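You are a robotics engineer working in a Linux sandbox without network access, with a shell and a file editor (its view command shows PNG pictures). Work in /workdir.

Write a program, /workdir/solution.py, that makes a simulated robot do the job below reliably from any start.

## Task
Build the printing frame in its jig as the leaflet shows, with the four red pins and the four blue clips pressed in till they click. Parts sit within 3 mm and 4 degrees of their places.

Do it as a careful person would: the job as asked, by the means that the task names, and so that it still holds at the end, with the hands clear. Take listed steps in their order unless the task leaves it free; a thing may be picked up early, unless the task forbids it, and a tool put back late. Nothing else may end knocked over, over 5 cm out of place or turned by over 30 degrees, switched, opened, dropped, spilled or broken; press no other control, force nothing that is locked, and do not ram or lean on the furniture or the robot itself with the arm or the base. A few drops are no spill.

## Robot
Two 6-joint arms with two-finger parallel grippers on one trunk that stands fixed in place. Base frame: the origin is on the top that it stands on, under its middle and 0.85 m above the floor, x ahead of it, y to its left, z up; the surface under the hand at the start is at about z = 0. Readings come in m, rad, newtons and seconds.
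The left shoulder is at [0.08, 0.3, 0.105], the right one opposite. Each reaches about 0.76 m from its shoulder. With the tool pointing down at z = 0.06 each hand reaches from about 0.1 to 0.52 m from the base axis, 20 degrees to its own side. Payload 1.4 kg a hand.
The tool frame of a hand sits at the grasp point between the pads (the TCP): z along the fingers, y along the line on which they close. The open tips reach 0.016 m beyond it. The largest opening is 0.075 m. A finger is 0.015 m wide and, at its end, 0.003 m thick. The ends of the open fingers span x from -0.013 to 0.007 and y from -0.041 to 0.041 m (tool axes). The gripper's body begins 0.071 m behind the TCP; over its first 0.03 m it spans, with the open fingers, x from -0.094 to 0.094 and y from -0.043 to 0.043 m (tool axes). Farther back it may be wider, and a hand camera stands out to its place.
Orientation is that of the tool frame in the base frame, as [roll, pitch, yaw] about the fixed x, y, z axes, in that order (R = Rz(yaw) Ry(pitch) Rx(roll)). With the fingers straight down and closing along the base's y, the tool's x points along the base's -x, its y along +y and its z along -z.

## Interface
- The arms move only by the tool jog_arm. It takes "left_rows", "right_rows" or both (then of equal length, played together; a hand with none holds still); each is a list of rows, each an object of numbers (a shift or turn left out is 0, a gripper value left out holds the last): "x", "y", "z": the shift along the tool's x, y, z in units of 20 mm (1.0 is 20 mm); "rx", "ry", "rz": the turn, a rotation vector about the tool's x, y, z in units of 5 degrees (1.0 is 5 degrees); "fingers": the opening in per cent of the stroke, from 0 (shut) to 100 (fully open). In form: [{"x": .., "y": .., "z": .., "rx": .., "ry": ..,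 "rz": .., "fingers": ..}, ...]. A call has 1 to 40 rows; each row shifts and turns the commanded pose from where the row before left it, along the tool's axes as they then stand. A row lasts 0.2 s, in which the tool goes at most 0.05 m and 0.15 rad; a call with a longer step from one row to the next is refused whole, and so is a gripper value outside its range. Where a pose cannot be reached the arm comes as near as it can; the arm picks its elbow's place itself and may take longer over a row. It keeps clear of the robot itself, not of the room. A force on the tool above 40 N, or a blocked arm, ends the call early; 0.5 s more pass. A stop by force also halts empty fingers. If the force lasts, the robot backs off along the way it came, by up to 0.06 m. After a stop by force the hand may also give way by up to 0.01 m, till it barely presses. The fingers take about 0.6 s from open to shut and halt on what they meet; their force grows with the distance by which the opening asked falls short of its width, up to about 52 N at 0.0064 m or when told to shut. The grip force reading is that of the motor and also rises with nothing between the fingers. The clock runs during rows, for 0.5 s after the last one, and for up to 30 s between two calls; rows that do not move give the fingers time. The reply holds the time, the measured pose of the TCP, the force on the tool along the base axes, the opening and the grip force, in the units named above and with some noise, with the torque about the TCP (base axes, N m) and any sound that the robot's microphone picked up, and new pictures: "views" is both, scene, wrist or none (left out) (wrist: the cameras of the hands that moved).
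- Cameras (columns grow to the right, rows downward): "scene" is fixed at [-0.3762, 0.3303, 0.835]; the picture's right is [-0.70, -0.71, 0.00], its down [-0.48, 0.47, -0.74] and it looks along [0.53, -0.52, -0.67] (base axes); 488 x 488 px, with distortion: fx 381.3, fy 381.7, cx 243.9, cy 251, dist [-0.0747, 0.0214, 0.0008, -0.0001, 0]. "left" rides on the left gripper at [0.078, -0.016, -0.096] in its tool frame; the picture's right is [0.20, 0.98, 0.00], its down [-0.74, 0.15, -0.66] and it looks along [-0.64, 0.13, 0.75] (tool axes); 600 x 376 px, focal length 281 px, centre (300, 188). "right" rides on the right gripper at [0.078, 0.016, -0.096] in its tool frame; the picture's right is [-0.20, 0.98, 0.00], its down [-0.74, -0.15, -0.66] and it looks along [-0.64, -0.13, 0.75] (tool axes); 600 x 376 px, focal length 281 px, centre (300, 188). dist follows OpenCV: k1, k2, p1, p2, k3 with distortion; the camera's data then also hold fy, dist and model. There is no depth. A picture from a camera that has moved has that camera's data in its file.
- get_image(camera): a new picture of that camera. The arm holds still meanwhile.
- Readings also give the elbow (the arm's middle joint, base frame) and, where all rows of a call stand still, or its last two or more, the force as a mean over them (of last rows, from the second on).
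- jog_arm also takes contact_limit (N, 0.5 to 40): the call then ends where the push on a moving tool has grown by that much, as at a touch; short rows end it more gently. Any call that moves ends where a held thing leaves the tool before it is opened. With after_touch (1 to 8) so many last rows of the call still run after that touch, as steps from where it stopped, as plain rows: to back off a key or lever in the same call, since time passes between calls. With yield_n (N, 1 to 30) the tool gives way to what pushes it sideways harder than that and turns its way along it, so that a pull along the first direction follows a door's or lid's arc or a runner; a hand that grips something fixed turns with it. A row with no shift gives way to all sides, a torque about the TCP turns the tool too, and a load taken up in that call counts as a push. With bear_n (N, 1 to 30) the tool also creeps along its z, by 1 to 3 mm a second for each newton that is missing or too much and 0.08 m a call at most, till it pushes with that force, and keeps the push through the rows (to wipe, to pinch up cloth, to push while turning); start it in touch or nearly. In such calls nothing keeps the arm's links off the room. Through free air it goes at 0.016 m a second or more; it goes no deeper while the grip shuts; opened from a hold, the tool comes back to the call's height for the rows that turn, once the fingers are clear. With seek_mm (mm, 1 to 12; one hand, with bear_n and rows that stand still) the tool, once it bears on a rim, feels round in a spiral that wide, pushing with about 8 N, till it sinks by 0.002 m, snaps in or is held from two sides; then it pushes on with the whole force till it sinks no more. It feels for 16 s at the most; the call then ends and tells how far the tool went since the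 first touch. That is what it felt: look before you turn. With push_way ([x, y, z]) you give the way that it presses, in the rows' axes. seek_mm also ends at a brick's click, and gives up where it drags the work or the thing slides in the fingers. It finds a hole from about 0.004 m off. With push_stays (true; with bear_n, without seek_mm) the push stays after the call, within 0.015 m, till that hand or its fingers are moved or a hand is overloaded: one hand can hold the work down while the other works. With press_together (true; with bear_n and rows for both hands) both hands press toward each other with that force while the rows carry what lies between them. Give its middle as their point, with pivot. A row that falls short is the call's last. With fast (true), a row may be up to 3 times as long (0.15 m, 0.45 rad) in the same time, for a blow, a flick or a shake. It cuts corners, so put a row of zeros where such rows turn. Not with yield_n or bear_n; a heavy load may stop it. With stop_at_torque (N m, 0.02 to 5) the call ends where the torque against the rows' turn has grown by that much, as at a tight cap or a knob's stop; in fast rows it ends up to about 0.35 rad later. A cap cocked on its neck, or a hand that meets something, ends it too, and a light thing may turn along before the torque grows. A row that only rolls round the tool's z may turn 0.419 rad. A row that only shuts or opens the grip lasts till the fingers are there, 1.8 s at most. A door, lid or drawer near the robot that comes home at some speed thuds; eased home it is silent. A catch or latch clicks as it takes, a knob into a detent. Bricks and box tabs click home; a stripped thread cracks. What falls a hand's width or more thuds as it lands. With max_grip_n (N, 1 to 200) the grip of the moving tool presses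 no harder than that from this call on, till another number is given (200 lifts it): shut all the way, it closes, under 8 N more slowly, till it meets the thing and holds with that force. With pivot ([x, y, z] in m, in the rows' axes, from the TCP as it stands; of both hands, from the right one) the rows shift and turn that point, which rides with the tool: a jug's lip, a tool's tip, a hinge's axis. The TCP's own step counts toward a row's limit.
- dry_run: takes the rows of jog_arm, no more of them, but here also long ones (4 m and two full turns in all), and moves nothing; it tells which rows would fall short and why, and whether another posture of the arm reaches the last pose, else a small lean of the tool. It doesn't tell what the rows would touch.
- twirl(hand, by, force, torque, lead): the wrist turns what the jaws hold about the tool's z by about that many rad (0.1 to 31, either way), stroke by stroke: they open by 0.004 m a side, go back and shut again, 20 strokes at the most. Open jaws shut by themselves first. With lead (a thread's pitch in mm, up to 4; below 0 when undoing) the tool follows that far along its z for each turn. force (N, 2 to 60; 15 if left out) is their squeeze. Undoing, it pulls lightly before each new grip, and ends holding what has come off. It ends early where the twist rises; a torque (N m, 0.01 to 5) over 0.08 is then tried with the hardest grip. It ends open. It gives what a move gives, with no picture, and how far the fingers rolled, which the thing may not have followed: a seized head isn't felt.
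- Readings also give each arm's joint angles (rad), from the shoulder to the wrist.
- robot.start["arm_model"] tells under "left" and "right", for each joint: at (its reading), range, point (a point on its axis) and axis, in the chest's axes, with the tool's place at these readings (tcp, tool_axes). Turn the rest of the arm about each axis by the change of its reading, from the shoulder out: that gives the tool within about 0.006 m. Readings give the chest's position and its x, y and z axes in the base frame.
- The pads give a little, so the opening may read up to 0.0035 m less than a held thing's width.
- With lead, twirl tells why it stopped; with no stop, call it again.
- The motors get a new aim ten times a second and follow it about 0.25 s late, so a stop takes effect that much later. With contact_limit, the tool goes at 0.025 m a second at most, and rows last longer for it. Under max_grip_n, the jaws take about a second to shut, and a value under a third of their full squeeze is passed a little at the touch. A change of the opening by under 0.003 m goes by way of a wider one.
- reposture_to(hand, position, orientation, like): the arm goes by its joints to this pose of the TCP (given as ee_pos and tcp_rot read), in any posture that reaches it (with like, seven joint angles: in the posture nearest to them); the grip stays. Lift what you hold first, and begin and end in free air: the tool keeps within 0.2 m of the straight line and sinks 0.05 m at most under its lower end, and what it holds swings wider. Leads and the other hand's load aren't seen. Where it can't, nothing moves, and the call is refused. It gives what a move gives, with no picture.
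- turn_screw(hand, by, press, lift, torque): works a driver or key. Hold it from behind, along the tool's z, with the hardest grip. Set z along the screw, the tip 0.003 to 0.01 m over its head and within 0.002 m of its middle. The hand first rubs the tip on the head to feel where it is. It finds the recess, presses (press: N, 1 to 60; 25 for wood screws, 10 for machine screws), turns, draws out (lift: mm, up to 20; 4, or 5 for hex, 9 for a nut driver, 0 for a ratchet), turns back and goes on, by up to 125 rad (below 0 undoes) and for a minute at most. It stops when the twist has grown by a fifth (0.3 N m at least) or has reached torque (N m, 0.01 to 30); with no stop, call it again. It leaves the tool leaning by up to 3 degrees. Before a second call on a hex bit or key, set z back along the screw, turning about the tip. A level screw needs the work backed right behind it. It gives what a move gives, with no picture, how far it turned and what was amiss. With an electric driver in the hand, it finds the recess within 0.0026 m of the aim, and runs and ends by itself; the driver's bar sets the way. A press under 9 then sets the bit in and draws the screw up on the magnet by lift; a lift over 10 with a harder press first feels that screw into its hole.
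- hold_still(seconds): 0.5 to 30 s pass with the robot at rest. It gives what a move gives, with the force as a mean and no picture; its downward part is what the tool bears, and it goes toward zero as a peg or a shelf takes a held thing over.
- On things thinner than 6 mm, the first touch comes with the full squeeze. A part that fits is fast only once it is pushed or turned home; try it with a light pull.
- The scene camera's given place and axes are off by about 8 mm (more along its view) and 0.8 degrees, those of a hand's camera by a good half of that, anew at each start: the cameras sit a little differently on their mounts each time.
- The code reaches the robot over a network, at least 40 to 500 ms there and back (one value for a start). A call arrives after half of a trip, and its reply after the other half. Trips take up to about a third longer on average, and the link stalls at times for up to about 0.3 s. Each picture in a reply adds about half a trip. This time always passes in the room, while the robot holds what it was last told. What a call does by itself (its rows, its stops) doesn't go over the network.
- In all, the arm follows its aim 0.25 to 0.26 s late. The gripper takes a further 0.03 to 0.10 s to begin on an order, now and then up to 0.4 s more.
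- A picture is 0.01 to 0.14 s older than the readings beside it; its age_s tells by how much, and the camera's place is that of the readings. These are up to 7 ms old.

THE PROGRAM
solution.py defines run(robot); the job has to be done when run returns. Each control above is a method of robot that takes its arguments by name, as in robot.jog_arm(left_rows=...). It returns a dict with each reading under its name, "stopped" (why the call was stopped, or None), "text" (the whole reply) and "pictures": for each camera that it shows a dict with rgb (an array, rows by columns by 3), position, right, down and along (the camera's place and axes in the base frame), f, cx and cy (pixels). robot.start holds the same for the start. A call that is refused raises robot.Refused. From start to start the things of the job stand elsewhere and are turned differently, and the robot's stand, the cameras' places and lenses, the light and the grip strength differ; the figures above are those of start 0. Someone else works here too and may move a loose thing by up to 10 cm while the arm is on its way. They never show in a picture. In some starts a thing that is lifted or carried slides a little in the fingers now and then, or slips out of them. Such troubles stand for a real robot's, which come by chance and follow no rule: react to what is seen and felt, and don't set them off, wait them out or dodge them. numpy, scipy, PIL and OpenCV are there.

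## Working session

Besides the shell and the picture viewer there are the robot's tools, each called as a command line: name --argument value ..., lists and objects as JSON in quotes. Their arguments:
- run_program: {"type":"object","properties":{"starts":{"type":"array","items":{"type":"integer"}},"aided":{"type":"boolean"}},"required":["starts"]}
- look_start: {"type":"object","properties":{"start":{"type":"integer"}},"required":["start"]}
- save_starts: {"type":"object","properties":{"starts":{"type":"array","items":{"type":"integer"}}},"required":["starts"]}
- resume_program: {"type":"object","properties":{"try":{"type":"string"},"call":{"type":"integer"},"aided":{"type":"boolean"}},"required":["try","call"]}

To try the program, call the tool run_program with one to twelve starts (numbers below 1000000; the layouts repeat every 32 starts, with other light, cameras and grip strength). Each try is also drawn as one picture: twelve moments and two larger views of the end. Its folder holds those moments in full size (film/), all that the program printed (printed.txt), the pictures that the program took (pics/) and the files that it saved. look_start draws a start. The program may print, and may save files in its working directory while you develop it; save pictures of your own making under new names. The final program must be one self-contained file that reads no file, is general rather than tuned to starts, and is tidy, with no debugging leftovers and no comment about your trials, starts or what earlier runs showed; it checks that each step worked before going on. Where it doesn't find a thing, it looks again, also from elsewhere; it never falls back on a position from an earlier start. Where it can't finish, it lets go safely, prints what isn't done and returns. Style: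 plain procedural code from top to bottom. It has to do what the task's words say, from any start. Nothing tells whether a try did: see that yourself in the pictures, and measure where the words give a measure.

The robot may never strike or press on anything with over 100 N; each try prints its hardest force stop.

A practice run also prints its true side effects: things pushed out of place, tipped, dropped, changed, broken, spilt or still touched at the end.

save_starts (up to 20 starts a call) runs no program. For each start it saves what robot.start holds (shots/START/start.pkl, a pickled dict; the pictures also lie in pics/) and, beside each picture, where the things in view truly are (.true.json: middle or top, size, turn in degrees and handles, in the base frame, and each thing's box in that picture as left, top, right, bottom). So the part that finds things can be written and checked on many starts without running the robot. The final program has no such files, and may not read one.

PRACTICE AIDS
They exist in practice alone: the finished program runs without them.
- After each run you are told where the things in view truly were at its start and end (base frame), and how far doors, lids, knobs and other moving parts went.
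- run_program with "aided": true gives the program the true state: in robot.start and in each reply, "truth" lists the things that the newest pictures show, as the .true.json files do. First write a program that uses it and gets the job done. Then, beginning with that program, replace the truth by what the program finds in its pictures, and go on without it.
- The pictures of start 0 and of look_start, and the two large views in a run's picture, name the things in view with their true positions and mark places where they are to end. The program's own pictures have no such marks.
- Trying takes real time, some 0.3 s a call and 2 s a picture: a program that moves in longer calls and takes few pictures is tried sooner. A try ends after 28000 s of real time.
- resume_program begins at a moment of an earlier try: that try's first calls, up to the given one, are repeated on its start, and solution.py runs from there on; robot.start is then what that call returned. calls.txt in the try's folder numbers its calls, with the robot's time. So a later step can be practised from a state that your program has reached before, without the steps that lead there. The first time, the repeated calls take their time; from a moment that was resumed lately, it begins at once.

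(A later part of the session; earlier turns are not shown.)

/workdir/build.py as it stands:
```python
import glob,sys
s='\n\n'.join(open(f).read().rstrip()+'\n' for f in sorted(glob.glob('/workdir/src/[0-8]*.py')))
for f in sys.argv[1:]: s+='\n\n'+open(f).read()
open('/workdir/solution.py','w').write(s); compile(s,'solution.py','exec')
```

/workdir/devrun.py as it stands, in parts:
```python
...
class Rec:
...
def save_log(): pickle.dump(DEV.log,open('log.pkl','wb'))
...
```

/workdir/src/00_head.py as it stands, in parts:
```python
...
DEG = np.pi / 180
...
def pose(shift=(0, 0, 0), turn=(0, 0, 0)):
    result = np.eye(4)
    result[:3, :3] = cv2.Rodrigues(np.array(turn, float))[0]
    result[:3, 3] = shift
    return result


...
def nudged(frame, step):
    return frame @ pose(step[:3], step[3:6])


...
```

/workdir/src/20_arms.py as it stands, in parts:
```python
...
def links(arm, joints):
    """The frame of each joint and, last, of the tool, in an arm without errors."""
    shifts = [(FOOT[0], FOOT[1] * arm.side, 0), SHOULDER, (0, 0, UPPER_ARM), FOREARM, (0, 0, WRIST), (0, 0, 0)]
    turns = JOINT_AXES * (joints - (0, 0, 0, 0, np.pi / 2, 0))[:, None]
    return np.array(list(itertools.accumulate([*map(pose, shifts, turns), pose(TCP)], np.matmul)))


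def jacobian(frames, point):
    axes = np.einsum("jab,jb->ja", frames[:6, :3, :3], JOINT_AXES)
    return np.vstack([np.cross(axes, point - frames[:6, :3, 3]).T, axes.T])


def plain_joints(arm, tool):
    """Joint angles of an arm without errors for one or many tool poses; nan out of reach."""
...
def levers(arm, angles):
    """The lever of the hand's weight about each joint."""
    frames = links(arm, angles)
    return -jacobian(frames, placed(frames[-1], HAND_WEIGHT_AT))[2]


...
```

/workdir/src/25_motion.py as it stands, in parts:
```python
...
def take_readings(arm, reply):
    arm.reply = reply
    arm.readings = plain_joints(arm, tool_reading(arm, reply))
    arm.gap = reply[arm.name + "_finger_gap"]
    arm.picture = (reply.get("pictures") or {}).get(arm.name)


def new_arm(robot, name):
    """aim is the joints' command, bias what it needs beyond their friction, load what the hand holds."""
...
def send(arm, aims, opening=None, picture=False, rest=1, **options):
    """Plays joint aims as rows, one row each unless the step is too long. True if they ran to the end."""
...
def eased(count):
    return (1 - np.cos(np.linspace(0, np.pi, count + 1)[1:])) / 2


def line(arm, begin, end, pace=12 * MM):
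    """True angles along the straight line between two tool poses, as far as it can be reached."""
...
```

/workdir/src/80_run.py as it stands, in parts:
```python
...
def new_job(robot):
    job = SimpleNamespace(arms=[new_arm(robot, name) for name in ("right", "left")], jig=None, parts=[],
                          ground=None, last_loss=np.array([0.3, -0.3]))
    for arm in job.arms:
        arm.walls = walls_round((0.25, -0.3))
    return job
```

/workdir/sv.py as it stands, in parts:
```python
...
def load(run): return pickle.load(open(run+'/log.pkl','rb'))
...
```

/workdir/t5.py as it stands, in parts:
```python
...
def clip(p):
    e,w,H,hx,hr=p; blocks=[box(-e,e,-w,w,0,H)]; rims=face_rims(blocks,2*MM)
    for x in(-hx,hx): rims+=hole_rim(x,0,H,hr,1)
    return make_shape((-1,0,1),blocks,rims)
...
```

```bash
cd /workdir && grep -v "jig " runs/013_start35/trace.txt | cut -c1-170 | tail -75
```

```text
44 274s   drive l 25 err -2.1 -7.0 -5.7 | 0.7 -0.0 0.5 dq 2 6 -38 25 -10 6 bias 6 5 20 -21 -13 -14 way +-+---
45 281s   drive l 17 err -1.7 4.5 0.6 | -0.5 -0.6 -0.4 dq 5 8 -12 -10 -5 -5 bias 1 -3 25 -11 -8 -9 way -+-+++
46 287s   drive l 20 err 1.7 4.6 -0.9 | -0.2 0.1 0.6 dq 4 -12 17 -3 -0 14 bias -3 8 8 -8 -7 -23 way --+-+-
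47 296s   drive l 30 err -1.5 1.2 -0.7 | 0.3 -0.0 0.2 dq -5 1 -9 12 5 -0 bias 2 7 16 -22 -11 -23 way ++-+-+
48 301s   drive l 17 err -1.9 -1.2 2.7 | -0.4 -0.5 -0.9 dq -3 -4 17 -23 3 -15 bias 4 11 -1 2 -14 -8 way ---++-
48 301s errors -10 -2 1 -1 -15 -0 / -12 4 -2 -52 4 41 / 0 -2 6 5 -2 -1 /
49 306s   drive l 12 err 1.1 4.2 -2.8 | -0.5 -0.2 0.1 dq -1 6 -19 2 -2 8 bias 5 4 19 1 -12 -16 way +-++++
50 309s   drive l 11 err -1.9 1.7 2.2 | 0.7 -0.3 0.3 dq -3 18 -10 10 1 -7 bias 8 -14 25 -9 -13 -9 way +++--+
52 322s   drive l 36 err -2.9 -1.0 -3.0 | 0.8 -0.2 0.1 dq 18 -5 -3 2 6 14 bias -9 -9 25 -11 -19 -23 way --++--
53 326s   drive l 17 err 9.9 -3.3 -0.2 | 0.6 1.2 0.8 dq -20 -10 -4 4 -25 -7 bias 10 1 25 -16 8 -15 way ++-+-+
54 333s   drive l 27 err -6.0 5.0 1.5 | -0.6 -0.9 -0.4 dq 19 2 6 -10 19 10 bias -8 -1 19 -6 -13 -25 way --+-++
55 342s   drive l 27 err -3.3 -0.2 -4.6 | -0.6 -0.0 0.0 dq -13 -15 12 -0 -2 -8 bias 5 15 7 -5 -11 -17 way -+--++
55 342s found long bar 304 -569 25 yaw 89 tilt 1
55 342s found long bar 255 -465 24 yaw 89 tilt 0
55 342s found short bar 518 -419 19 yaw 177 tilt 6
55 342s found pin 127 -136 17 yaw 0 tilt 0
55 342s found pin 219 215 9 yaw -1 tilt 91
55 342s found mesh 427 139 14 yaw 89 tilt 1
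55 342s found clip 593 -476 3 yaw 25 tilt 1
55 342s found clip 448 -613 10 yaw 153 tilt 13
55 342s found clip 540 -566 5 yaw 55 tilt 1
55 342s found clip 68 -489 6 yaw 149 tilt 0
55 342s found pin rack 286 140 17 yaw 89 tilt 0
55 342s CHECKPOINT survey
56 348s   drive l 16 err 1.4 4.6 -3.7 | -0.6 -0.0 -1.0 dq 15 2 -17 6 6 -2 bias -10 13 24 -11 -17 -14 way -++---
57 349s   drive l 2 err 0.3 -0.9 1.8 | 0.0 0.4 0.1 dq -6 3 6 -5 5 -4 bias -5 10 18 -6 -22 -13 way --+---
58 351s   drive l 2 err 1.2 -0.0 1.4 | 0.3 0.3 0.1 dq 3 6 2 -0 1 5 bias -8 3 15 -6 -24 -18 way +--+-+
59 352s   drive l 2 err 0.4 0.2 0.7 | 0.1 0.1 0.2 dq 1 2 2 -1 0 5 bias -9 1 13 -5 -23 -22 way ---+--
60 354s   fit pin pic 60 q0.96/52 -0.1 -1.0 0.2 | 5.2 -0.3 -0.0
61 361s   drive l 23 err -3.3 -9.2 -6.0 | 1.2 -0.6 -0.7 dq -12 -2 -23 12 -17 -24 bias 4 3 25 -17 -6 2 way +++-+-
62 363s   drive l 2 err -3.3 -1.5 -0.9 | 0.8 -0.1 0.6 dq 2 9 -18 5 -13 12 bias 2 -5 25 -22 7 -10 way +++-++
63 364s   drive l 2 err -4.7 -2.4 -2.7 | 0.2 -1.3 -0.2 dq -4 -6 -5 -12 1 -7 bias 6 1 25 -9 7 -3 way --+-+-
64 366s   drive l 2 err -1.2 1.9 -1.6 | -0.3 -0.1 0.1 dq 3 1 -9 7 5 4 bias 4 0 25 -16 2 -7 way ++++++
65 367s   fit mesh pic 65 q0.84/131 -0.3 -1.1 1.0 | 0.1 -0.1 0.0
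66 374s   drive l 27 err 0.6 -1.8 6.6 | 1.0 0.9 -0.9 dq 12 12 15 -12 -25 -6 bias -8 -12 10 -3 25 -4 way +-+--+
68 386s   drive r 46 err 2.6 0.9 -0.2 | -0.5 -0.0 -0.0 dq -1 -11 8 2 8 -1 bias -8 2 5 -11 -8 -1 way +++-++
69 388s   drive r 2 err 0.6 -1.9 1.9 | 0.5 0.1 0.1 dq -2 1 7 -5 -9 0 bias -6 0 -2 -5 2 -2 way ++---+
70 389s   drive r 2 err 0.7 -0.9 -0.6 | 0.3 0.3 -0.1 dq 0 1 -3 6 -5 -1 bias -6 -1 1 -12 7 -1 way +--+++
71 391s   drive r 2 err -0.7 1.1 -0.3 | -0.1 -0.2 -0.2 dq 5 -1 -1 -2 1 1 bias -11 0 2 -10 6 -3 way +-+-++
72 392s   fit pin pic 72 q0.94/38 0.0 1.0 0.4 | 0.8 -0.9 0.1
73 401s   drive r 35 err -1.0 -2.7 -0.5 | 0.0 -0.0 -0.0 dq -5 6 -13 7 1 -6 bias -5 -6 14 -16 4 4 way --+-+-
74 402s   drive r 2 err -0.7 0.5 0.4 | -0.0 -0.0 -0.1 dq 2 2 -2 -0 0 -1 bias -7 -7 16 -15 6 5 way +-+-++
75 404s   drive r 2 err 0.9 0.5 0.5 | -0.2 0.1 0.2 dq -0 -1 3 0 2 2 bias -6 -7 13 -16 3 2 way --+-++
76 406s   drive r 2 err -1.3 0.2 -1.9 | -0.1 -0.6 0.3 dq -1 -7 3 -6 3 5 bias -6 0 9 -10 0 -1 way -----+
77 407s   fit short bar pic 77 q0.92/223 -0.2 1.0 2.0 | 1.5 0.2 -0.1
78 414s   drive r 20 err 0.1 -0.2 -0.3 | 0.2 0.2 -0.4 dq 1 4 -5 6 -0 -6 bias -6 -4 14 -16 1 6 way -++--+
79 416s   drive r 2 err 0.5 -0.4 0.8 | 0.2 0.1 0.1 dq 1 1 2 0 -1 3 bias -6 -5 12 -16 2 3 way --+--+
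80 417s   drive r 2 err -0.4 0.7 -0.3 | -0.2 -0.2 0.2 dq 0 -2 0 -3 0 3 bias -6 -3 12 -12 1 -1 way ------
81 419s   drive r 2 err -0.4 -0.1 -0.4 | -0.1 -0.1 -0.2 dq -0 -2 -0 -1 -1 -4 bias -5 -2 12 -12 2 4 way -+-+--
82 420s   fit long bar pic 82 q0.90/219 -1.1 0.7 -0.8 | 1.8 0.0 0.1
83 429s   drive r 37 err 5.8 2.1 5.8 | -0.8 0.9 0.6 dq 1 17 -7 13 -1 1 bias -6 -19 19 -25 1 3 way +++-+-
84 432s   drive r 2 err -6.8 -1.7 -6.3 | 0.7 -0.8 -0.7 dq 1 -8 -16 3 -0 -3 bias -6 -11 25 -25 1 7 way --+-+-
85 433s   drive r 2 err 2.8 -0.2 3.5 | -0.3 0.4 0.1 dq -0 12 -6 4 -0 -2 bias -5 -23 25 -25 0 9 way -++-++
86 435s   drive r 2 err -2.2 0.1 -2.7 | 0.3 -0.3 0.2 dq 0 -7 2 -2 -0 7 bias -6 -16 23 -23 1 0 way --+-++
87 436s   fit clip pic 87 q0.98/137 0.3 -0.6 2.9 | -2.1 -0.1 -0.1
89 447s   drive r 42 err -0.9 0.9 -1.6 | 0.7 -0.9 -0.4 dq 5 -21 8 -6 3 -2 bias -11 6 14 -17 -1 2 way -++---
90 449s   drive r 2 err -0.7 -0.3 -0.6 | -0.1 -0.1 -0.2 dq 0 1 -4 2 2 -3 bias -11 4 18 -19 -4 2 way -+-+--
91 450s   drive r 2 err 0.6 0.3 1.8 | -0.1 0.1 0.4 dq -2 4 5 -5 -0 6 bias -8 0 13 -13 -4 -3 way --+--+
92 452s   drive r 2 err -1.1 -1.8 -1.2 | 0.2 -0.1 -0.1 dq -1 2 -7 0 -1 -3 bias -7 -1 21 -14 -3 -0 way +--+--
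93 453s   fit clip pic 93 q0.95/135 0.3 -0.9 -0.7 | -0.6 -0.2 0.1
95 464s   drive r 40 err 4.8 -0.7 5.1 | 0.3 0.9 -0.3 dq 1 9 7 1 -5 -4 bias -8 -10 14 -14 2 2 way +-+--+
96 466s   drive r 2 err -9.9 1.3 -5.2 | -0.2 -1.7 -0.0 dq 1 2 -31 -1 -0 -1 bias -8 -11 25 -12 3 2 way +---++
97 467s   drive r 2 err -2.8 0.2 -3.0 | -0.0 -0.6 0.1 dq 0 -6 -1 -3 -1 1 bias -8 -5 25 -10 3 1 way --+-++
98 469s   drive r 2 err 8.0 -0.5 6.9 | 0.2 1.7 0.0 dq -0 16 2 12 -0 2 bias -8 -21 23 -22 2 -0 way -+++++
99 470s   fit clip pic 99 q0.90/144 -1.1 -0.6 0.7 | -0.8 0.3 -0.1
100 477s   drive r 25 err -0.3 0.2 -2.7 | -0.4 -0.4 -0.1 dq -0 -9 2 -3 0 -3 bias -7 -12 20 -19 2 3 way -++-++
101 479s   drive r 2 err -0.1 0.1 -1.3 | -0.1 -0.2 0.1 dq 0 -5 1 -1 -0 2 bias -7 -7 20 -18 2 0 way -+-+++
102 480s   drive r 2 err -0.3 0.2 -1.1 | -0.1 -0.2 0.1 dq -0 -4 1 -1 -0 2 bias -7 -3 19 -18 2 1 way -+-+++
103 482s   drive r 2 err -1.2 0.8 0.4 | -0.0 0.0 0.3 dq -1 5 -6 1 0 4 bias -6 -9 25 -20 2 -1 way -+-+++
104 483s   fit long bar pic 104 q0.73/183 0.0 1.6 -0.9 | 3.6 0.4 0.3
105 489s   drive r 20 err 0.1 0.2 0.6 | -0.2 0.7 0.0 dq 1 18 -30 25 0 -2 bias -6 -25 25 -25 1 3 way +-+-+-
106 491s   drive r 2 err -4.6 1.7 -8.1 | 0.1 -1.0 -0.5 dq 0 -13 -11 6 1 -4 bias -7 -11 25 -25 0 3 way --+-+-
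107 492s   drive r 2 err 0.3 -1.1 1.2 | -0.0 0.1 -0.2 dq -1 3 -0 -1 0 -6 bias -5 -15 25 -24 1 9 way -++-++
108 494s   drive r 2 err -0.8 1.8 -1.5 | -0.1 -0.3 0.2 dq 2 -8 8 -6 2 6 bias -7 -6 17 -19 -0 3 way +-+-++
109 495s   fit clip pic 109 q0.92/131 -0.8 -1.3 0.2 | -0.4 0.3 0.3
```

```bash
cd /workdir && export OMP_NUM_THREADS=1 && python3 - <<'E'
from dbg import *
L=pickle.load(open('runs/013_start38/log.pkl','rb'))
C=[e for e in L if e[0]=='call']
s=pickle.load(open('shots/6/start.pkl','rb'))
print([j['range'] for j in s['arm_model']['right']['joints']] if 'joints' in s['arm_model']['right'] else s['arm_model']['right'])
a=new_arm(SimpleNamespace(start=s),'right')
take_readings(a,C[0][4]); cmd=links(a,a.readings)[-1]; print(a.readings)
for e in C[1:3]:
    for i,w in enumerate(e[3]['right_rows']):
        cmd=cmd@pose([w.get(c,0)*.02 for c in 'xyz'],[w.get(c,0)*5*DEG for c in('rx','ry','rz')])
        if e[1]==3 and 15<i<32 or i==len(e[3]['right_rows'])-1: print(i+1,plain_joints(a,cmd))
    take_readings(a,e[4]); print('read',a.readings)
E
```

```text
{'at': [-1.08874, 0.39497, 0.0, 1.38771, 1.36747, 1.57464, -1.06675], 'range': [[-2.58309, 3.01942], [-1.53589, 2.05949], [0.0, 0.0], [0.03491, 3.05433], [-1.53589, 1.53589], [0.03491, 3.10669], [-2.05949, 2.05949]], 'point': [[0.06, -0.3, -0.0409], [0.0693, -0.3177, 0.0], [0.0693, -0.3177, 0.0], [0.1164, -0.4077, 0.2437], [0.2333, -0.6311, 0.2508], [0.2513, -0.6656, 0.1765], [0.2327, -0.6304, 0.1415]], 'axis': [[0.0, 0.0, 1.0], [0.8861, 0.4636, 0.0], [0.0, 0.0, 0.0], [0.8861, 0.4636, 0.0], [0.8861, 0.4636, 0.0], [-0.4635, 0.886, 0.0086], [-0.0074, 0.0059, -1.0]], 'slides': [False, False, False, False, False, False, False], 'tcp': [0.1877, -0.6286, 0.0108], 'tool_axes': [[-0.9997, 0.0221, 0.0075], [0.0221, 0.9997, 0.0057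], [-0.0074, 0.0059, -1.0]]}
[-1.0895  0.3942  1.3885  1.3672  1.5674 -1.0669]
30 [-0.0205 -0.2881  1.8726  1.4477  1.9844  1.7321]
read [-0.0311 -0.2731  1.8592  1.4247  1.9654  1.7136]
17 [ 0.2677 -0.0172  1.6769  1.5138  1.6679  0.7785]
18 [ 0.2886 -0.002   1.6685  1.5177  1.6478  0.712 ]
19 [0.3103 0.0128 1.6612 1.5215 1.6269 0.6426]
20 [0.3321 0.0275 1.654  1.5252 1.606  0.5732]
21 [0.3546 0.0415 1.6482 1.5286 1.5843 0.5015]
22 [0.3771 0.0554 1.6424 1.532  1.5627 0.4297]
23 [0.4002 0.0683 1.6385 1.535  1.5404 0.356 ]
24 [0.4233 0.0811 1.6345 1.538  1.5182 0.2824]
25 [0.4468 0.0925 1.6327 1.5399 1.4955 0.2074]
26 [0.4704 0.104  1.6308 1.5419 1.4729 0.1323]
27 [0.4942 0.1137 1.6468 1.5419 1.45   0.0565]
28 [ 0.518   0.1234  1.6628  1.542   1.4272 -0.0193]
29 [ 0.5419  0.1315  1.6654  1.5421  1.4042 -0.0954]
30 [ 0.5658  0.1396  1.668   1.5422  1.3812 -0.1715]
31 [ 0.5896  0.1458  1.673   1.5422  1.3584 -0.2474]
32 [ 0.6134  0.1521  1.678   1.5423  1.3355 -0.3232]
40 [ 0.7952  0.1692  1.7574  1.5077  1.1606 -0.9025]
read [0.4459 0.0752 1.6596 1.5117 1.5068 0.1889]
```

```bash
cd /workdir && export OMP_NUM_THREADS=1 && cat > lagm.py <<'E'
from dbg import *
from scipy.optimize import least_squares
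def data(run):
    L=pickle.load(open(run+'/log.pkl','rb')); C=[e for e in L if e[0]=='call']
    s=pickle.load(open('shots/%d/start.pkl'%(int(run.split('start')[1])%32),'rb')); out={}
    for n in('right','left'):
        a=new_arm(SimpleNamespace(start=s),n); rel=np.eye(4); D=[]; c0=links(a,a.readings)[-1]
        for i,e in enumerate(C):
            if n+'_rows' not in e[3]: continue
            if 'out of reach' in e[4]['text'] or e[4]['stopped']: print(run,n,'cut at',e[1]); break
            R=[]
            for w in e[3][n+'_rows']:
                rel=rel@pose([w.get(c,0)*.02 for c in 'xyz'],[w.get(c,0)*5*DEG for c in('rx','ry','rz')]); R.append(rel)
            take_readings(a,e[4]); D.append((np.array(R),a.readings.copy(),e[1],np.r_[e[4][n+'_force'],e[4][n+'_torque']]))
        out[n]=(a,c0,D)
    return out
def sim(a,c0,D,p,full=False):
    """play-operator model: the joint is dragged along behind its aim"""
    c=nudged(c0,p[:6]*1e-3); res=[]; q=None; info=[]
    for R,rd,n,F in D:
        Q=plain_joints(a,c@R); lv=levers(a,rd)
        band=(p[6:12]+np.r_[0,p[12:14],0,0,0]*np.abs(lv))*1e-3; bias=(np.r_[0,p[14:18],0]*lv+p[18:24])*1e-3
        if q is None: q=Q[0]
        for k in Q: q=np.clip(q,k-bias-band,k-bias+band)
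        res.append(rd-q); info.append((n,Q[-1]-rd,lv,(Q[-1]-bias-q)/band,len(R),rd)); q=rd
    return (np.array(res),info) if full else np.array(res)
if __name__=='__main__':
  for run in sys.argv[1:]:
    for n,(a,c0,D) in data(run).items():
        if len(D)<12: continue
        p0=np.r_[np.zeros(6),6,-3,1,17,17,15,80,65,np.zeros(10)]
        f=lambda p:np.r_[sim(a,c0,D,p)[1:].ravel()*1e3,p[18:24]*3,(p-p0)*.01]
        r=least_squares(f,p0,loss='soft_l1',f_scale=2,diff_step=None,x_scale=1,max_nfev=25); p=r.x
        res=sim(a,c0,D,p)[1:]*1e3
        np.set_printoptions(precision=0)
        print(run[5:],n[0],len(D),'off',p[:6],'fr',p[6:14],'g',p[14:18],'rms',' '.join('%.1f'%x for x in res.std(0)))
E
python3 lagm.py runs/013_start{35,45,49,54,61}
```

```text
013_start35 r 79 off [-1. -1. -2.  5.  1. -2.] fr [ 8.  3.  8. 21. 15. 16. 66. 41.] g [-19.  -7. -21. -18.] rms 1.9 3.4 6.5 5.7 2.4 4.9
013_start35 l 30 off [ 0.  1.  0. -0.  1. -2.] fr [ 9.  5. 11. 22. 20. 18. 49. 24.] g [-12.  -7. -12.  22.] rms 2.3 4.9 4.3 3.8 2.9 5.2
013_start45 r 58 off [ 0.  0. -0.  1. -2. -0.] fr [ 10.   5.  23.  19.  16.  16.  53. -30.] g [-15.   6.  -0.  -5.] rms 2.5 6.6 7.8 5.3 3.6 7.3
013_start45 l 36 off [ 0.  0. -0.  2. -1. -0.] fr [ 7.  3. 10. 23. 19. 16. 64. 32.] g [-15.  -8. -51. -46.] rms 2.2 3.0 3.7 2.9 4.4 4.6
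runs/013_start49 left cut at 43
013_start49 r 79 off [ 0. -0.  0. -0. -0. -2.] fr [ 7.  8. 15. 19. 18. 16. 55. 15.] g [ -7. -24.  -5. -30.] rms 2.3 3.8 6.3 3.6 3.1 3.5
013_start49 l 14 off [  0.   0.   3. -13.   4.   1.] fr [  5. -19.   2.  24.  15.  18. 104.  49.] g [ 12.  17. -75.  67.] rms 2.1 3.3 5.9 6.6 2.2 8.1
013_start54 r 61 off [ 1.  0. -1. -1.  2.  1.] fr [ 9.  3. 20. 22. 19. 13. 61. -5.] g [ -8. -19.  -4. -43.] rms 2.1 3.8 5.9 4.3 2.6 5.0
013_start54 l 45 off [ 0.  1.  0.  1.  0. -1.] fr [ 8.  3. 16. 21. 18. 17. 63.  8.] g [-20.  -7. -26. -57.] rms 1.6 2.8 3.1 4.8 2.5 4.7
013_start61 r 72 off [-1.  2. -1.  0.  0. -1.] fr [ 9. -0. -4. 23. 18. 13. 79. 98.] g [-12. -11.   5. -57.] rms 2.2 3.8 6.7 5.2 3.9 4.9
013_start61 l 38 off [-0. -1.  0. -1. -0.  2.] fr [  9.   3.  24.  21.  21.  15.  54. -19.] g [ -8.  -7. -18. -26.] rms 2.3 3.6 3.4 3.6 3.5 4.9
```

```bash
cd /workdir && export OMP_NUM_THREADS=1 && cat > t11.py <<'E'
from lagm import *
import matplotlib; matplotlib.use('Agg'); import matplotlib.pyplot as plt
fig,ax=plt.subplots(3,6,figsize=(19,10))
for run in sys.argv[1:]:
  for n,(a,c0,D) in data(run).items():
    if n=='left': continue
    prev=None
    for R,rd,k,F in D:
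        Q=plain_joints(a,c0@R); lv=levers(a,rd)
        if prev is not None and len(R)<39:
            dq=rd-prev[1]; lag=Q[-1]-rd; lag0=prev[0]-prev[1]; small=len(R)<=5
            for j in range(6):
                if small:
                    ax[0,j].plot((Q[-1]-prev[1])[j]*1e3,dq[j]*1e3,'.',c=plt.cm.jet(abs(lv[1])/.55),ms=4)
                if abs(dq[j])>.004: ax[1,j].plot(lv[j] if j in(1,2,3,4) else rd[j],lag[j]*1e3,'.',c=('r' if dq[j]>0 else 'b') if small else ('orange' if (Q[-1]-Q[max(-len(Q),-5)])[j]>0 else 'c'),ms=4)
                if abs(dq[j])>.004: ax[2,j].plot(rd[j],lag[j]*1e3,'.',c=('r' if dq[j]>0 else 'b') if small else ('orange' if (Q[-1]-Q[max(-len(Q),-5)])[j]>0 else 'c'),ms=4)
        prev=(Q[-1],rd)
plt.tight_layout(); plt.savefig('v/a.png',dpi=85)
E
python3 t11.py runs/013_start{35,49,61}
```

```text
Traceback (most recent call last):
  File "/workdir/t11.py", line 2, in <module>
    import matplotlib; matplotlib.use('Agg'); import matplotlib.pyplot as plt
    ^^^^^^^^^^^^^^^^^
ModuleNotFoundError: No module named 'matplotlib'
```

View /workdir/v/a.png

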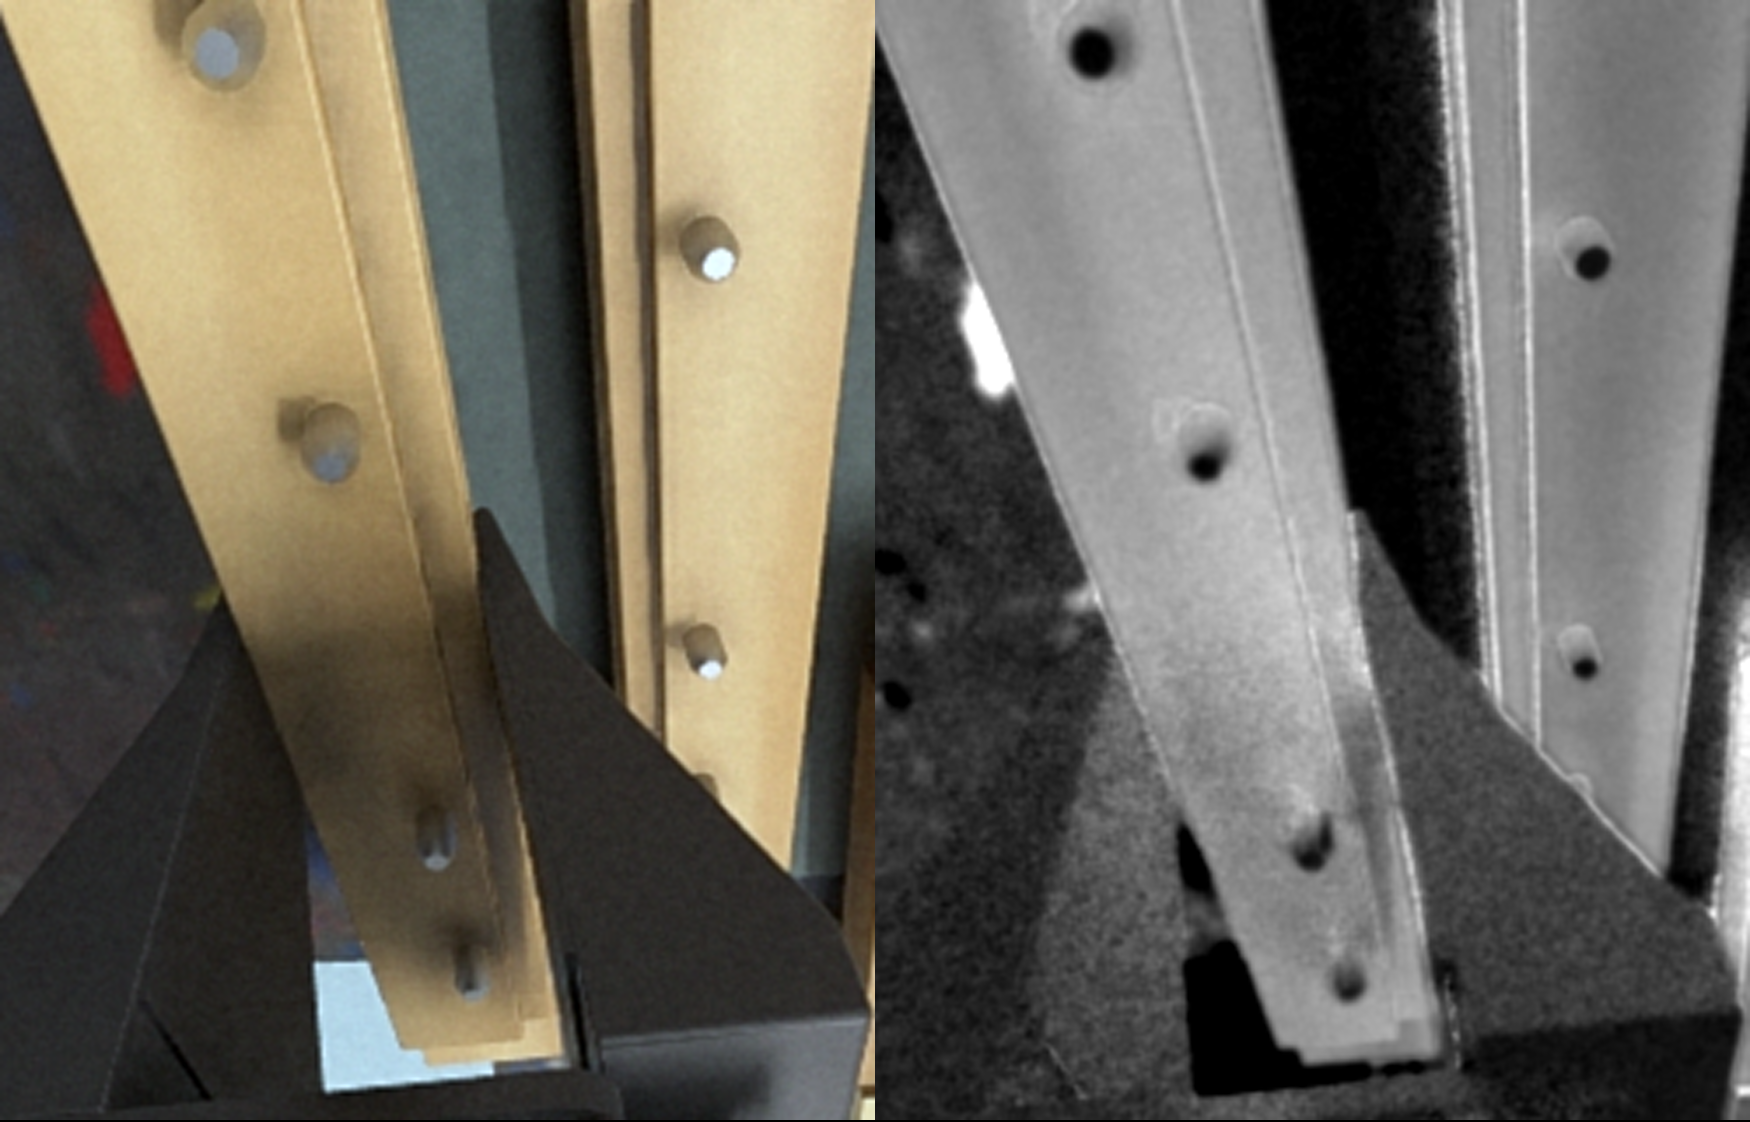

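```bash
cd /workdir && export OMP_NUM_THREADS=1 && cat > plot.py <<'E'
import numpy as np,cv2
def panel(pts,title='',W=300,H=260,xr=None,yr=None):
    im=np.full((H,W,3),255,np.uint8)
    if not len(pts): return im
    P=np.array([p[:2] for p in pts],float); lo=P.min(0); hi=P.max(0)
    if xr: lo[0],hi[0]=xr
    if yr: lo[1],hi[1]=yr
    f=lambda p:(int(8+(p[0]-lo[0])/(hi[0]-lo[0]+1e-9)*(W-16)),int(H-8-(p[1]-lo[1])/(hi[1]-lo[1]+1e-9)*(H-30)))
    cv2.line(im,f((lo[0],0)),f((hi[0],0)),(190,)*3); cv2.line(im,f((0,lo[1])),f((0,hi[1])),(190,)*3)
    for p in pts: cv2.circle(im,f(p),2,p[2],-1)
    cv2.putText(im,'%s x%.3g..%.3g y%.3g..%.3g'%(title,lo[0],hi[0],lo[1],hi[1]),(2,12),0,.42,(0,0,0)); cv2.rectangle(im,(0,0),(W-1,H-1),(0,0,0)); return im
R,B,O,C,K,G=(0,0,255),(255,0,0),(0,160,255),(200,200,0),(0,0,0),(0,160,0)
E
cat > t11.py <<'E'
from lagm import *
import plot
A=[[[] for j in range(6)] for i in range(3)]
for run in sys.argv[1:]:
  for n,(a,c0,D) in data(run).items():
    if n=='left': continue
    prev=None
    for R,rd,k,F in D:
        Q=plain_joints(a,c0@R); lv=levers(a,rd)
        if prev is not None and len(R)<39:
            dq=rd-prev[1]; lag=Q[-1]-rd; small=len(R)<=5
            for j in range(6):
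                if small: A[0][j].append(((Q[-1]-prev[1])[j]*1e3,dq[j]*1e3,plot.R if lv[1]>.42 else plot.K))
                c=(plot.R if dq[j]>0 else plot.B) if small else (plot.O if (Q[-1]-Q[max(-len(Q),-5)])[j]>0 else plot.C)
                if abs(dq[j])>.002: A[1][j].append((lv[j] if j in(1,2,3,4) else rd[j],lag[j]*1e3,c)); A[2][j].append((rd[j],lag[j]*1e3,c))
        prev=(Q[-1],rd)
cv2.imwrite('v/a.png',np.vstack([np.hstack([plot.panel(p,'j%d'%(j+1)) for j,p in enumerate(r)]) for r in A]))
E
python3 t11.py runs/013_start{35,49,61}
```

```text
runs/013_start49 left cut at 43
```

View /workdir/v/a.png

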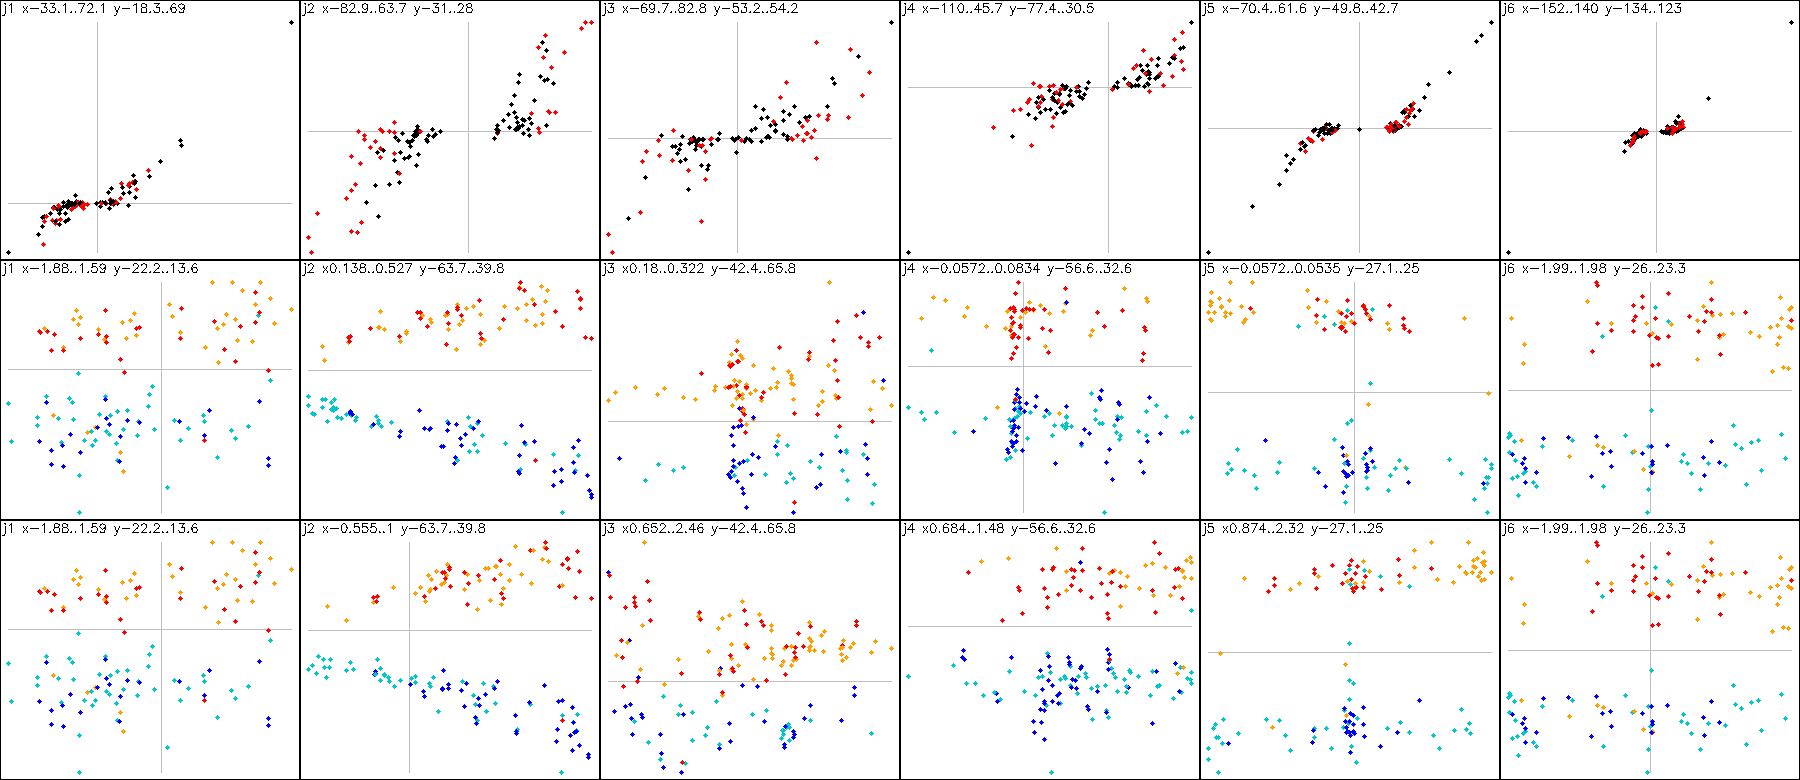

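```bash
cd /workdir && export OMP_NUM_THREADS=1 && cat > x4.py <<'E'
def run(robot):
    robot=Rec(robot)
    try:
        job=new_job(robot); a=job.arms[0]
        for q0 in (np.array([0.3,0.25,1.6,1.25,1.57,0.3]),np.array([-0.3,0.85,0.8,1.0,1.57,0.3])):
            send(a,list(a.aim+(q0-a.aim)*eased(20)[:,None]))
            for k in range(45): send(a,[a.aim+.004])
            for k in range(2): robot.hold_still(seconds=3)
            for k in range(45): send(a,[a.aim-.004])
            for k in range(2): robot.hold_still(seconds=3)
            for n in (1,3,8,1,3,8):
                for s in(1,-1): send(a,list(a.aim+s*.1*eased(n)[:,None]))
        T=links(a,a.aim)[-1]
        r=robot.reposture_to(hand='right',position=T[:3,3].tolist(),orientation=Rotation.from_matrix(T[:3,:3]).as_euler('xyz').tolist()); print(r['text'][-600:])
        for s in(1,-1): send(a,list(a.aim+s*.1*eased(8)[:,None]))
    except Stuck as e: print('STUCK',e)
    finally: save_log()
E
python3 build.py devrun.py x4.py
```

```text
(no output)
```

run_program --starts '[0]' --aided true

```text
start 0: the program ran to its end; ended at 264 s after 217 calls; force stops 0; side effects: none; picture: runs/014_start0/film.png
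truly, at the start (base frame, m): long frame bar middle [0.211, -0.46, 0.024], turned -90.0 degrees; short frame bar middle [0.314, -0.593, 0.02], turned 93.0 degrees; long frame bar middle [0.263, -0.46, 0.024], turned 90.0 degrees; short frame bar middle [0.415, -0.419, 0.02], turned 0.0 degrees; yellow mesh panel middle [0.427, 0.145, 0.016], turned -90.0 degrees; red corner pin middle [0.515, 0.01, 0.017], turned -23.0 degrees; blue mesh clip middle [0.056, -0.473, 0.005], turned 9.0 degrees; red corner pin middle [0.226, 0.195, 0.017], turned 17.0 degrees; blue mesh clip middle [0.566, -0.559, 0.006], turned 61.0 degrees; red corner pin middle [0.327, 0.112, 0.025], turned 28.0 degrees; blue mesh clip middle [0.413, -0.52, 0.013], turned -63.0 degrees; red corner pin middle [0.243, 0.229, 0.017], turned -179.0 degrees; blue mesh clip middle [0.433, -0.609, 0.011], turned -122.0 degrees; mesh panel board middle [0.387, 0.145, 0.016], turned -90.0 degrees; front panel of the first station middle [0.127, -0.782, 0.0], its own corners [[0.088, -0.624, 0.0], [0.084, -0.925, 0.0], [0.19, -0.949, 0.0], [0.202, -0.63, 0.0]], 100% lying open; sample screen middle [0.425, 0.47, 0.013], turned -90.0 degrees
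truly, at the end (base frame, m): long frame bar middle [0.211, -0.46, 0.024], turned -90.0 degrees; short frame bar middle [0.314, -0.593, 0.02], turned 93.0 degrees; long frame bar middle [0.263, -0.46, 0.024], turned 90.0 degrees; short frame bar middle [0.415, -0.419, 0.02], turned 0.0 degrees; yellow mesh panel middle [0.427, 0.145, 0.016], turned -90.0 degrees; red corner pin middle [0.515, 0.01, 0.017], turned -23.0 degrees; blue mesh clip middle [0.056, -0.473, 0.005], turned 9.0 degrees; red corner pin middle [0.226, 0.195, 0.017], turned 17.0 degrees; blue mesh clip middle [0.566, -0.559, 0.006], turned 61.0 degrees; red corner pin middle [0.327, 0.112, 0.025], turned 28.0 degrees; blue mesh clip middle [0.413, -0.52, 0.013], turned -63.0 degrees; red corner pin middle [0.243, 0.229, 0.017], turned -179.0 degrees; fabric panel middle [0.67, -0.342, 0.0], its own corners [[0.527, -0.389, 0.0], [0.816, -0.379, 0.0], [0.812, -0.269, 0.0], [0.523, -0.279, 0.0]], 100% lying open; mesh panel board middle [0.387, 0.145, 0.016], turned -90.0 degrees; dotted fabric panel middle [0.605, -0.633, 0.0], its own corners [[0.539, -0.495, 0.0], [0.537, -0.766, 0.0], [0.647, -0.772, 0.0], [0.647, -0.501, 0.0]], 100% lying open; sample screen middle [0.425, 0.47, 0.013], turned -90.0 degrees
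: [0.1, 0.4, -0.2]
left_torque: [-0.01, -0.01, -0.05]
left_finger_gap: 0.075
left_finger_force: 0.0
left_joint angles: [0.012, 0.433, 0.0, 1.326, 1.382, 1.552, 0.021]
left_elbow: [0.1909, 0.2981, 0.345]
right_ee_pos: [0.5756, -0.437, 0.0598]
right_tcp_rot: [2.991, 0.383, 2.51]
right_force: [1.4, 0.0, -0.8]
right_torque: [0.09, 0.03, -0.05]
right_finger_gap: 0.075
right_finger_force: 0.1
right_joint angles: [-0.291, 0.89, 0.0, 0.82, 1.023, 1.555, 0.316]
right_elbow: [0.276, -0.3641, 0.2711]
chest position: [-0.0001, -0.0001, 0.105]
chest axes: [[1.0, 0.0, 0.0], [0.0, 1.0, 0.0], [0.0, 0.0, 1.0]]
```

```bash
cd /workdir && export OMP_NUM_THREADS=1 && cat > t12.py <<'E'
from dbg import *
import plot
L=pickle.load(open(sys.argv[1]+'/log.pkl','rb')); C=[e for e in L if e[0]=='call']
s=pickle.load(open('shots/0/start.pkl','rb')); a=new_arm(SimpleNamespace(start=s),'right'); cmd=links(a,a.readings)[-1]
A=[[[] for j in range(6)] for i in range(3)]
for e in C:
    for w in e[3].get('right_rows',[]): cmd=cmd@pose([w.get(c,0)*.02 for c in 'xyz'],[w.get(c,0)*5*DEG for c in('rx','ry','rz')])
    take_readings(a,e[4]); q=plain_joints(a,cmd); lag=(q-a.readings)*1e3; ja=np.delete(e[4]['right_joint angles'],2); ja[4]=np.pi-ja[4]
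    fr=links(a,a.readings); tau=jacobian(fr,fr[-1][:3,3]).T@np.r_[e[4]['right_force'],e[4]['right_torque']]
    for j in range(6):
        A[int(e[1]>107)][j].append((e[1],lag[j],plot.R if e[2]=='hold_still' else plot.K)); A[2][j].append((e[1],(ja-a.readings)[j]*1e3,plot.K))
    if e[1]%107>95 or e[1]>213 or e[1]==107: print(e[1],len(e[3].get('right_rows',[])),lag.round(0))
cv2.imwrite('v/a.png',np.vstack([np.hstack([plot.panel(p,'j%d'%(j+1)) for j,p in enumerate(r)]) for r in A]))
E
python3 t12.py runs/014_start0
```

```text
96 4 [ 8. 17. 19. 20. 16. 15.]
97 4 [ -8. -21. -18. -23. -15. -14.]
98 5 [ 8. 17. 20. 17. 21. 11.]
99 5 [ -6. -27.  -7. -33. -20. -11.]
100 9 [ 5. 17. 20. 19. 21. 10.]
101 9 [-10. -29. -15. -26. -17. -15.]
102 4 [ 9. 19. 15. 21. 19. 14.]
103 4 [ -7. -23. -11. -29. -19. -18.]
104 5 [10. 15. 22. 20. 19. 13.]
105 5 [ -7. -22. -18. -26. -18. -12.]
106 9 [10. 18. 19. 21. 16. 15.]
107 9 [-11. -32. -15. -24. -17. -14.]
203 5 [ 4. 24. 14. 19. 19. 10.]
204 5 [ -7. -26. -36. -11. -19. -17.]
205 5 [ 7. 20. 20. 23. 19. 13.]
206 5 [ -5. -41. -11. -24. -19. -17.]
207 9 [ 8. 26. 17. 20. 16. 12.]
208 9 [ -7. -36. -20. -21. -17. -17.]
209 5 [ 8. 16. 31.  9. 17. 16.]
210 5 [ -5. -50.  12. -40. -17. -17.]
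211 5 [ 3. 17. 27. 16. 17. 11.]
212 5 [ -8. -37.  -2. -32. -16. -19.]
213 9 [ 6. 20. 28. 13. 20. 14.]
214 9 [-10. -38. -24. -19. -18. -17.]
215 0 [ -9. -39. -22. -21. -19. -15.]
216 9 [ 8. 22. 21. 18. 19. 15.]
217 9 [ -7. -44. -10. -30. -19. -11.]
```

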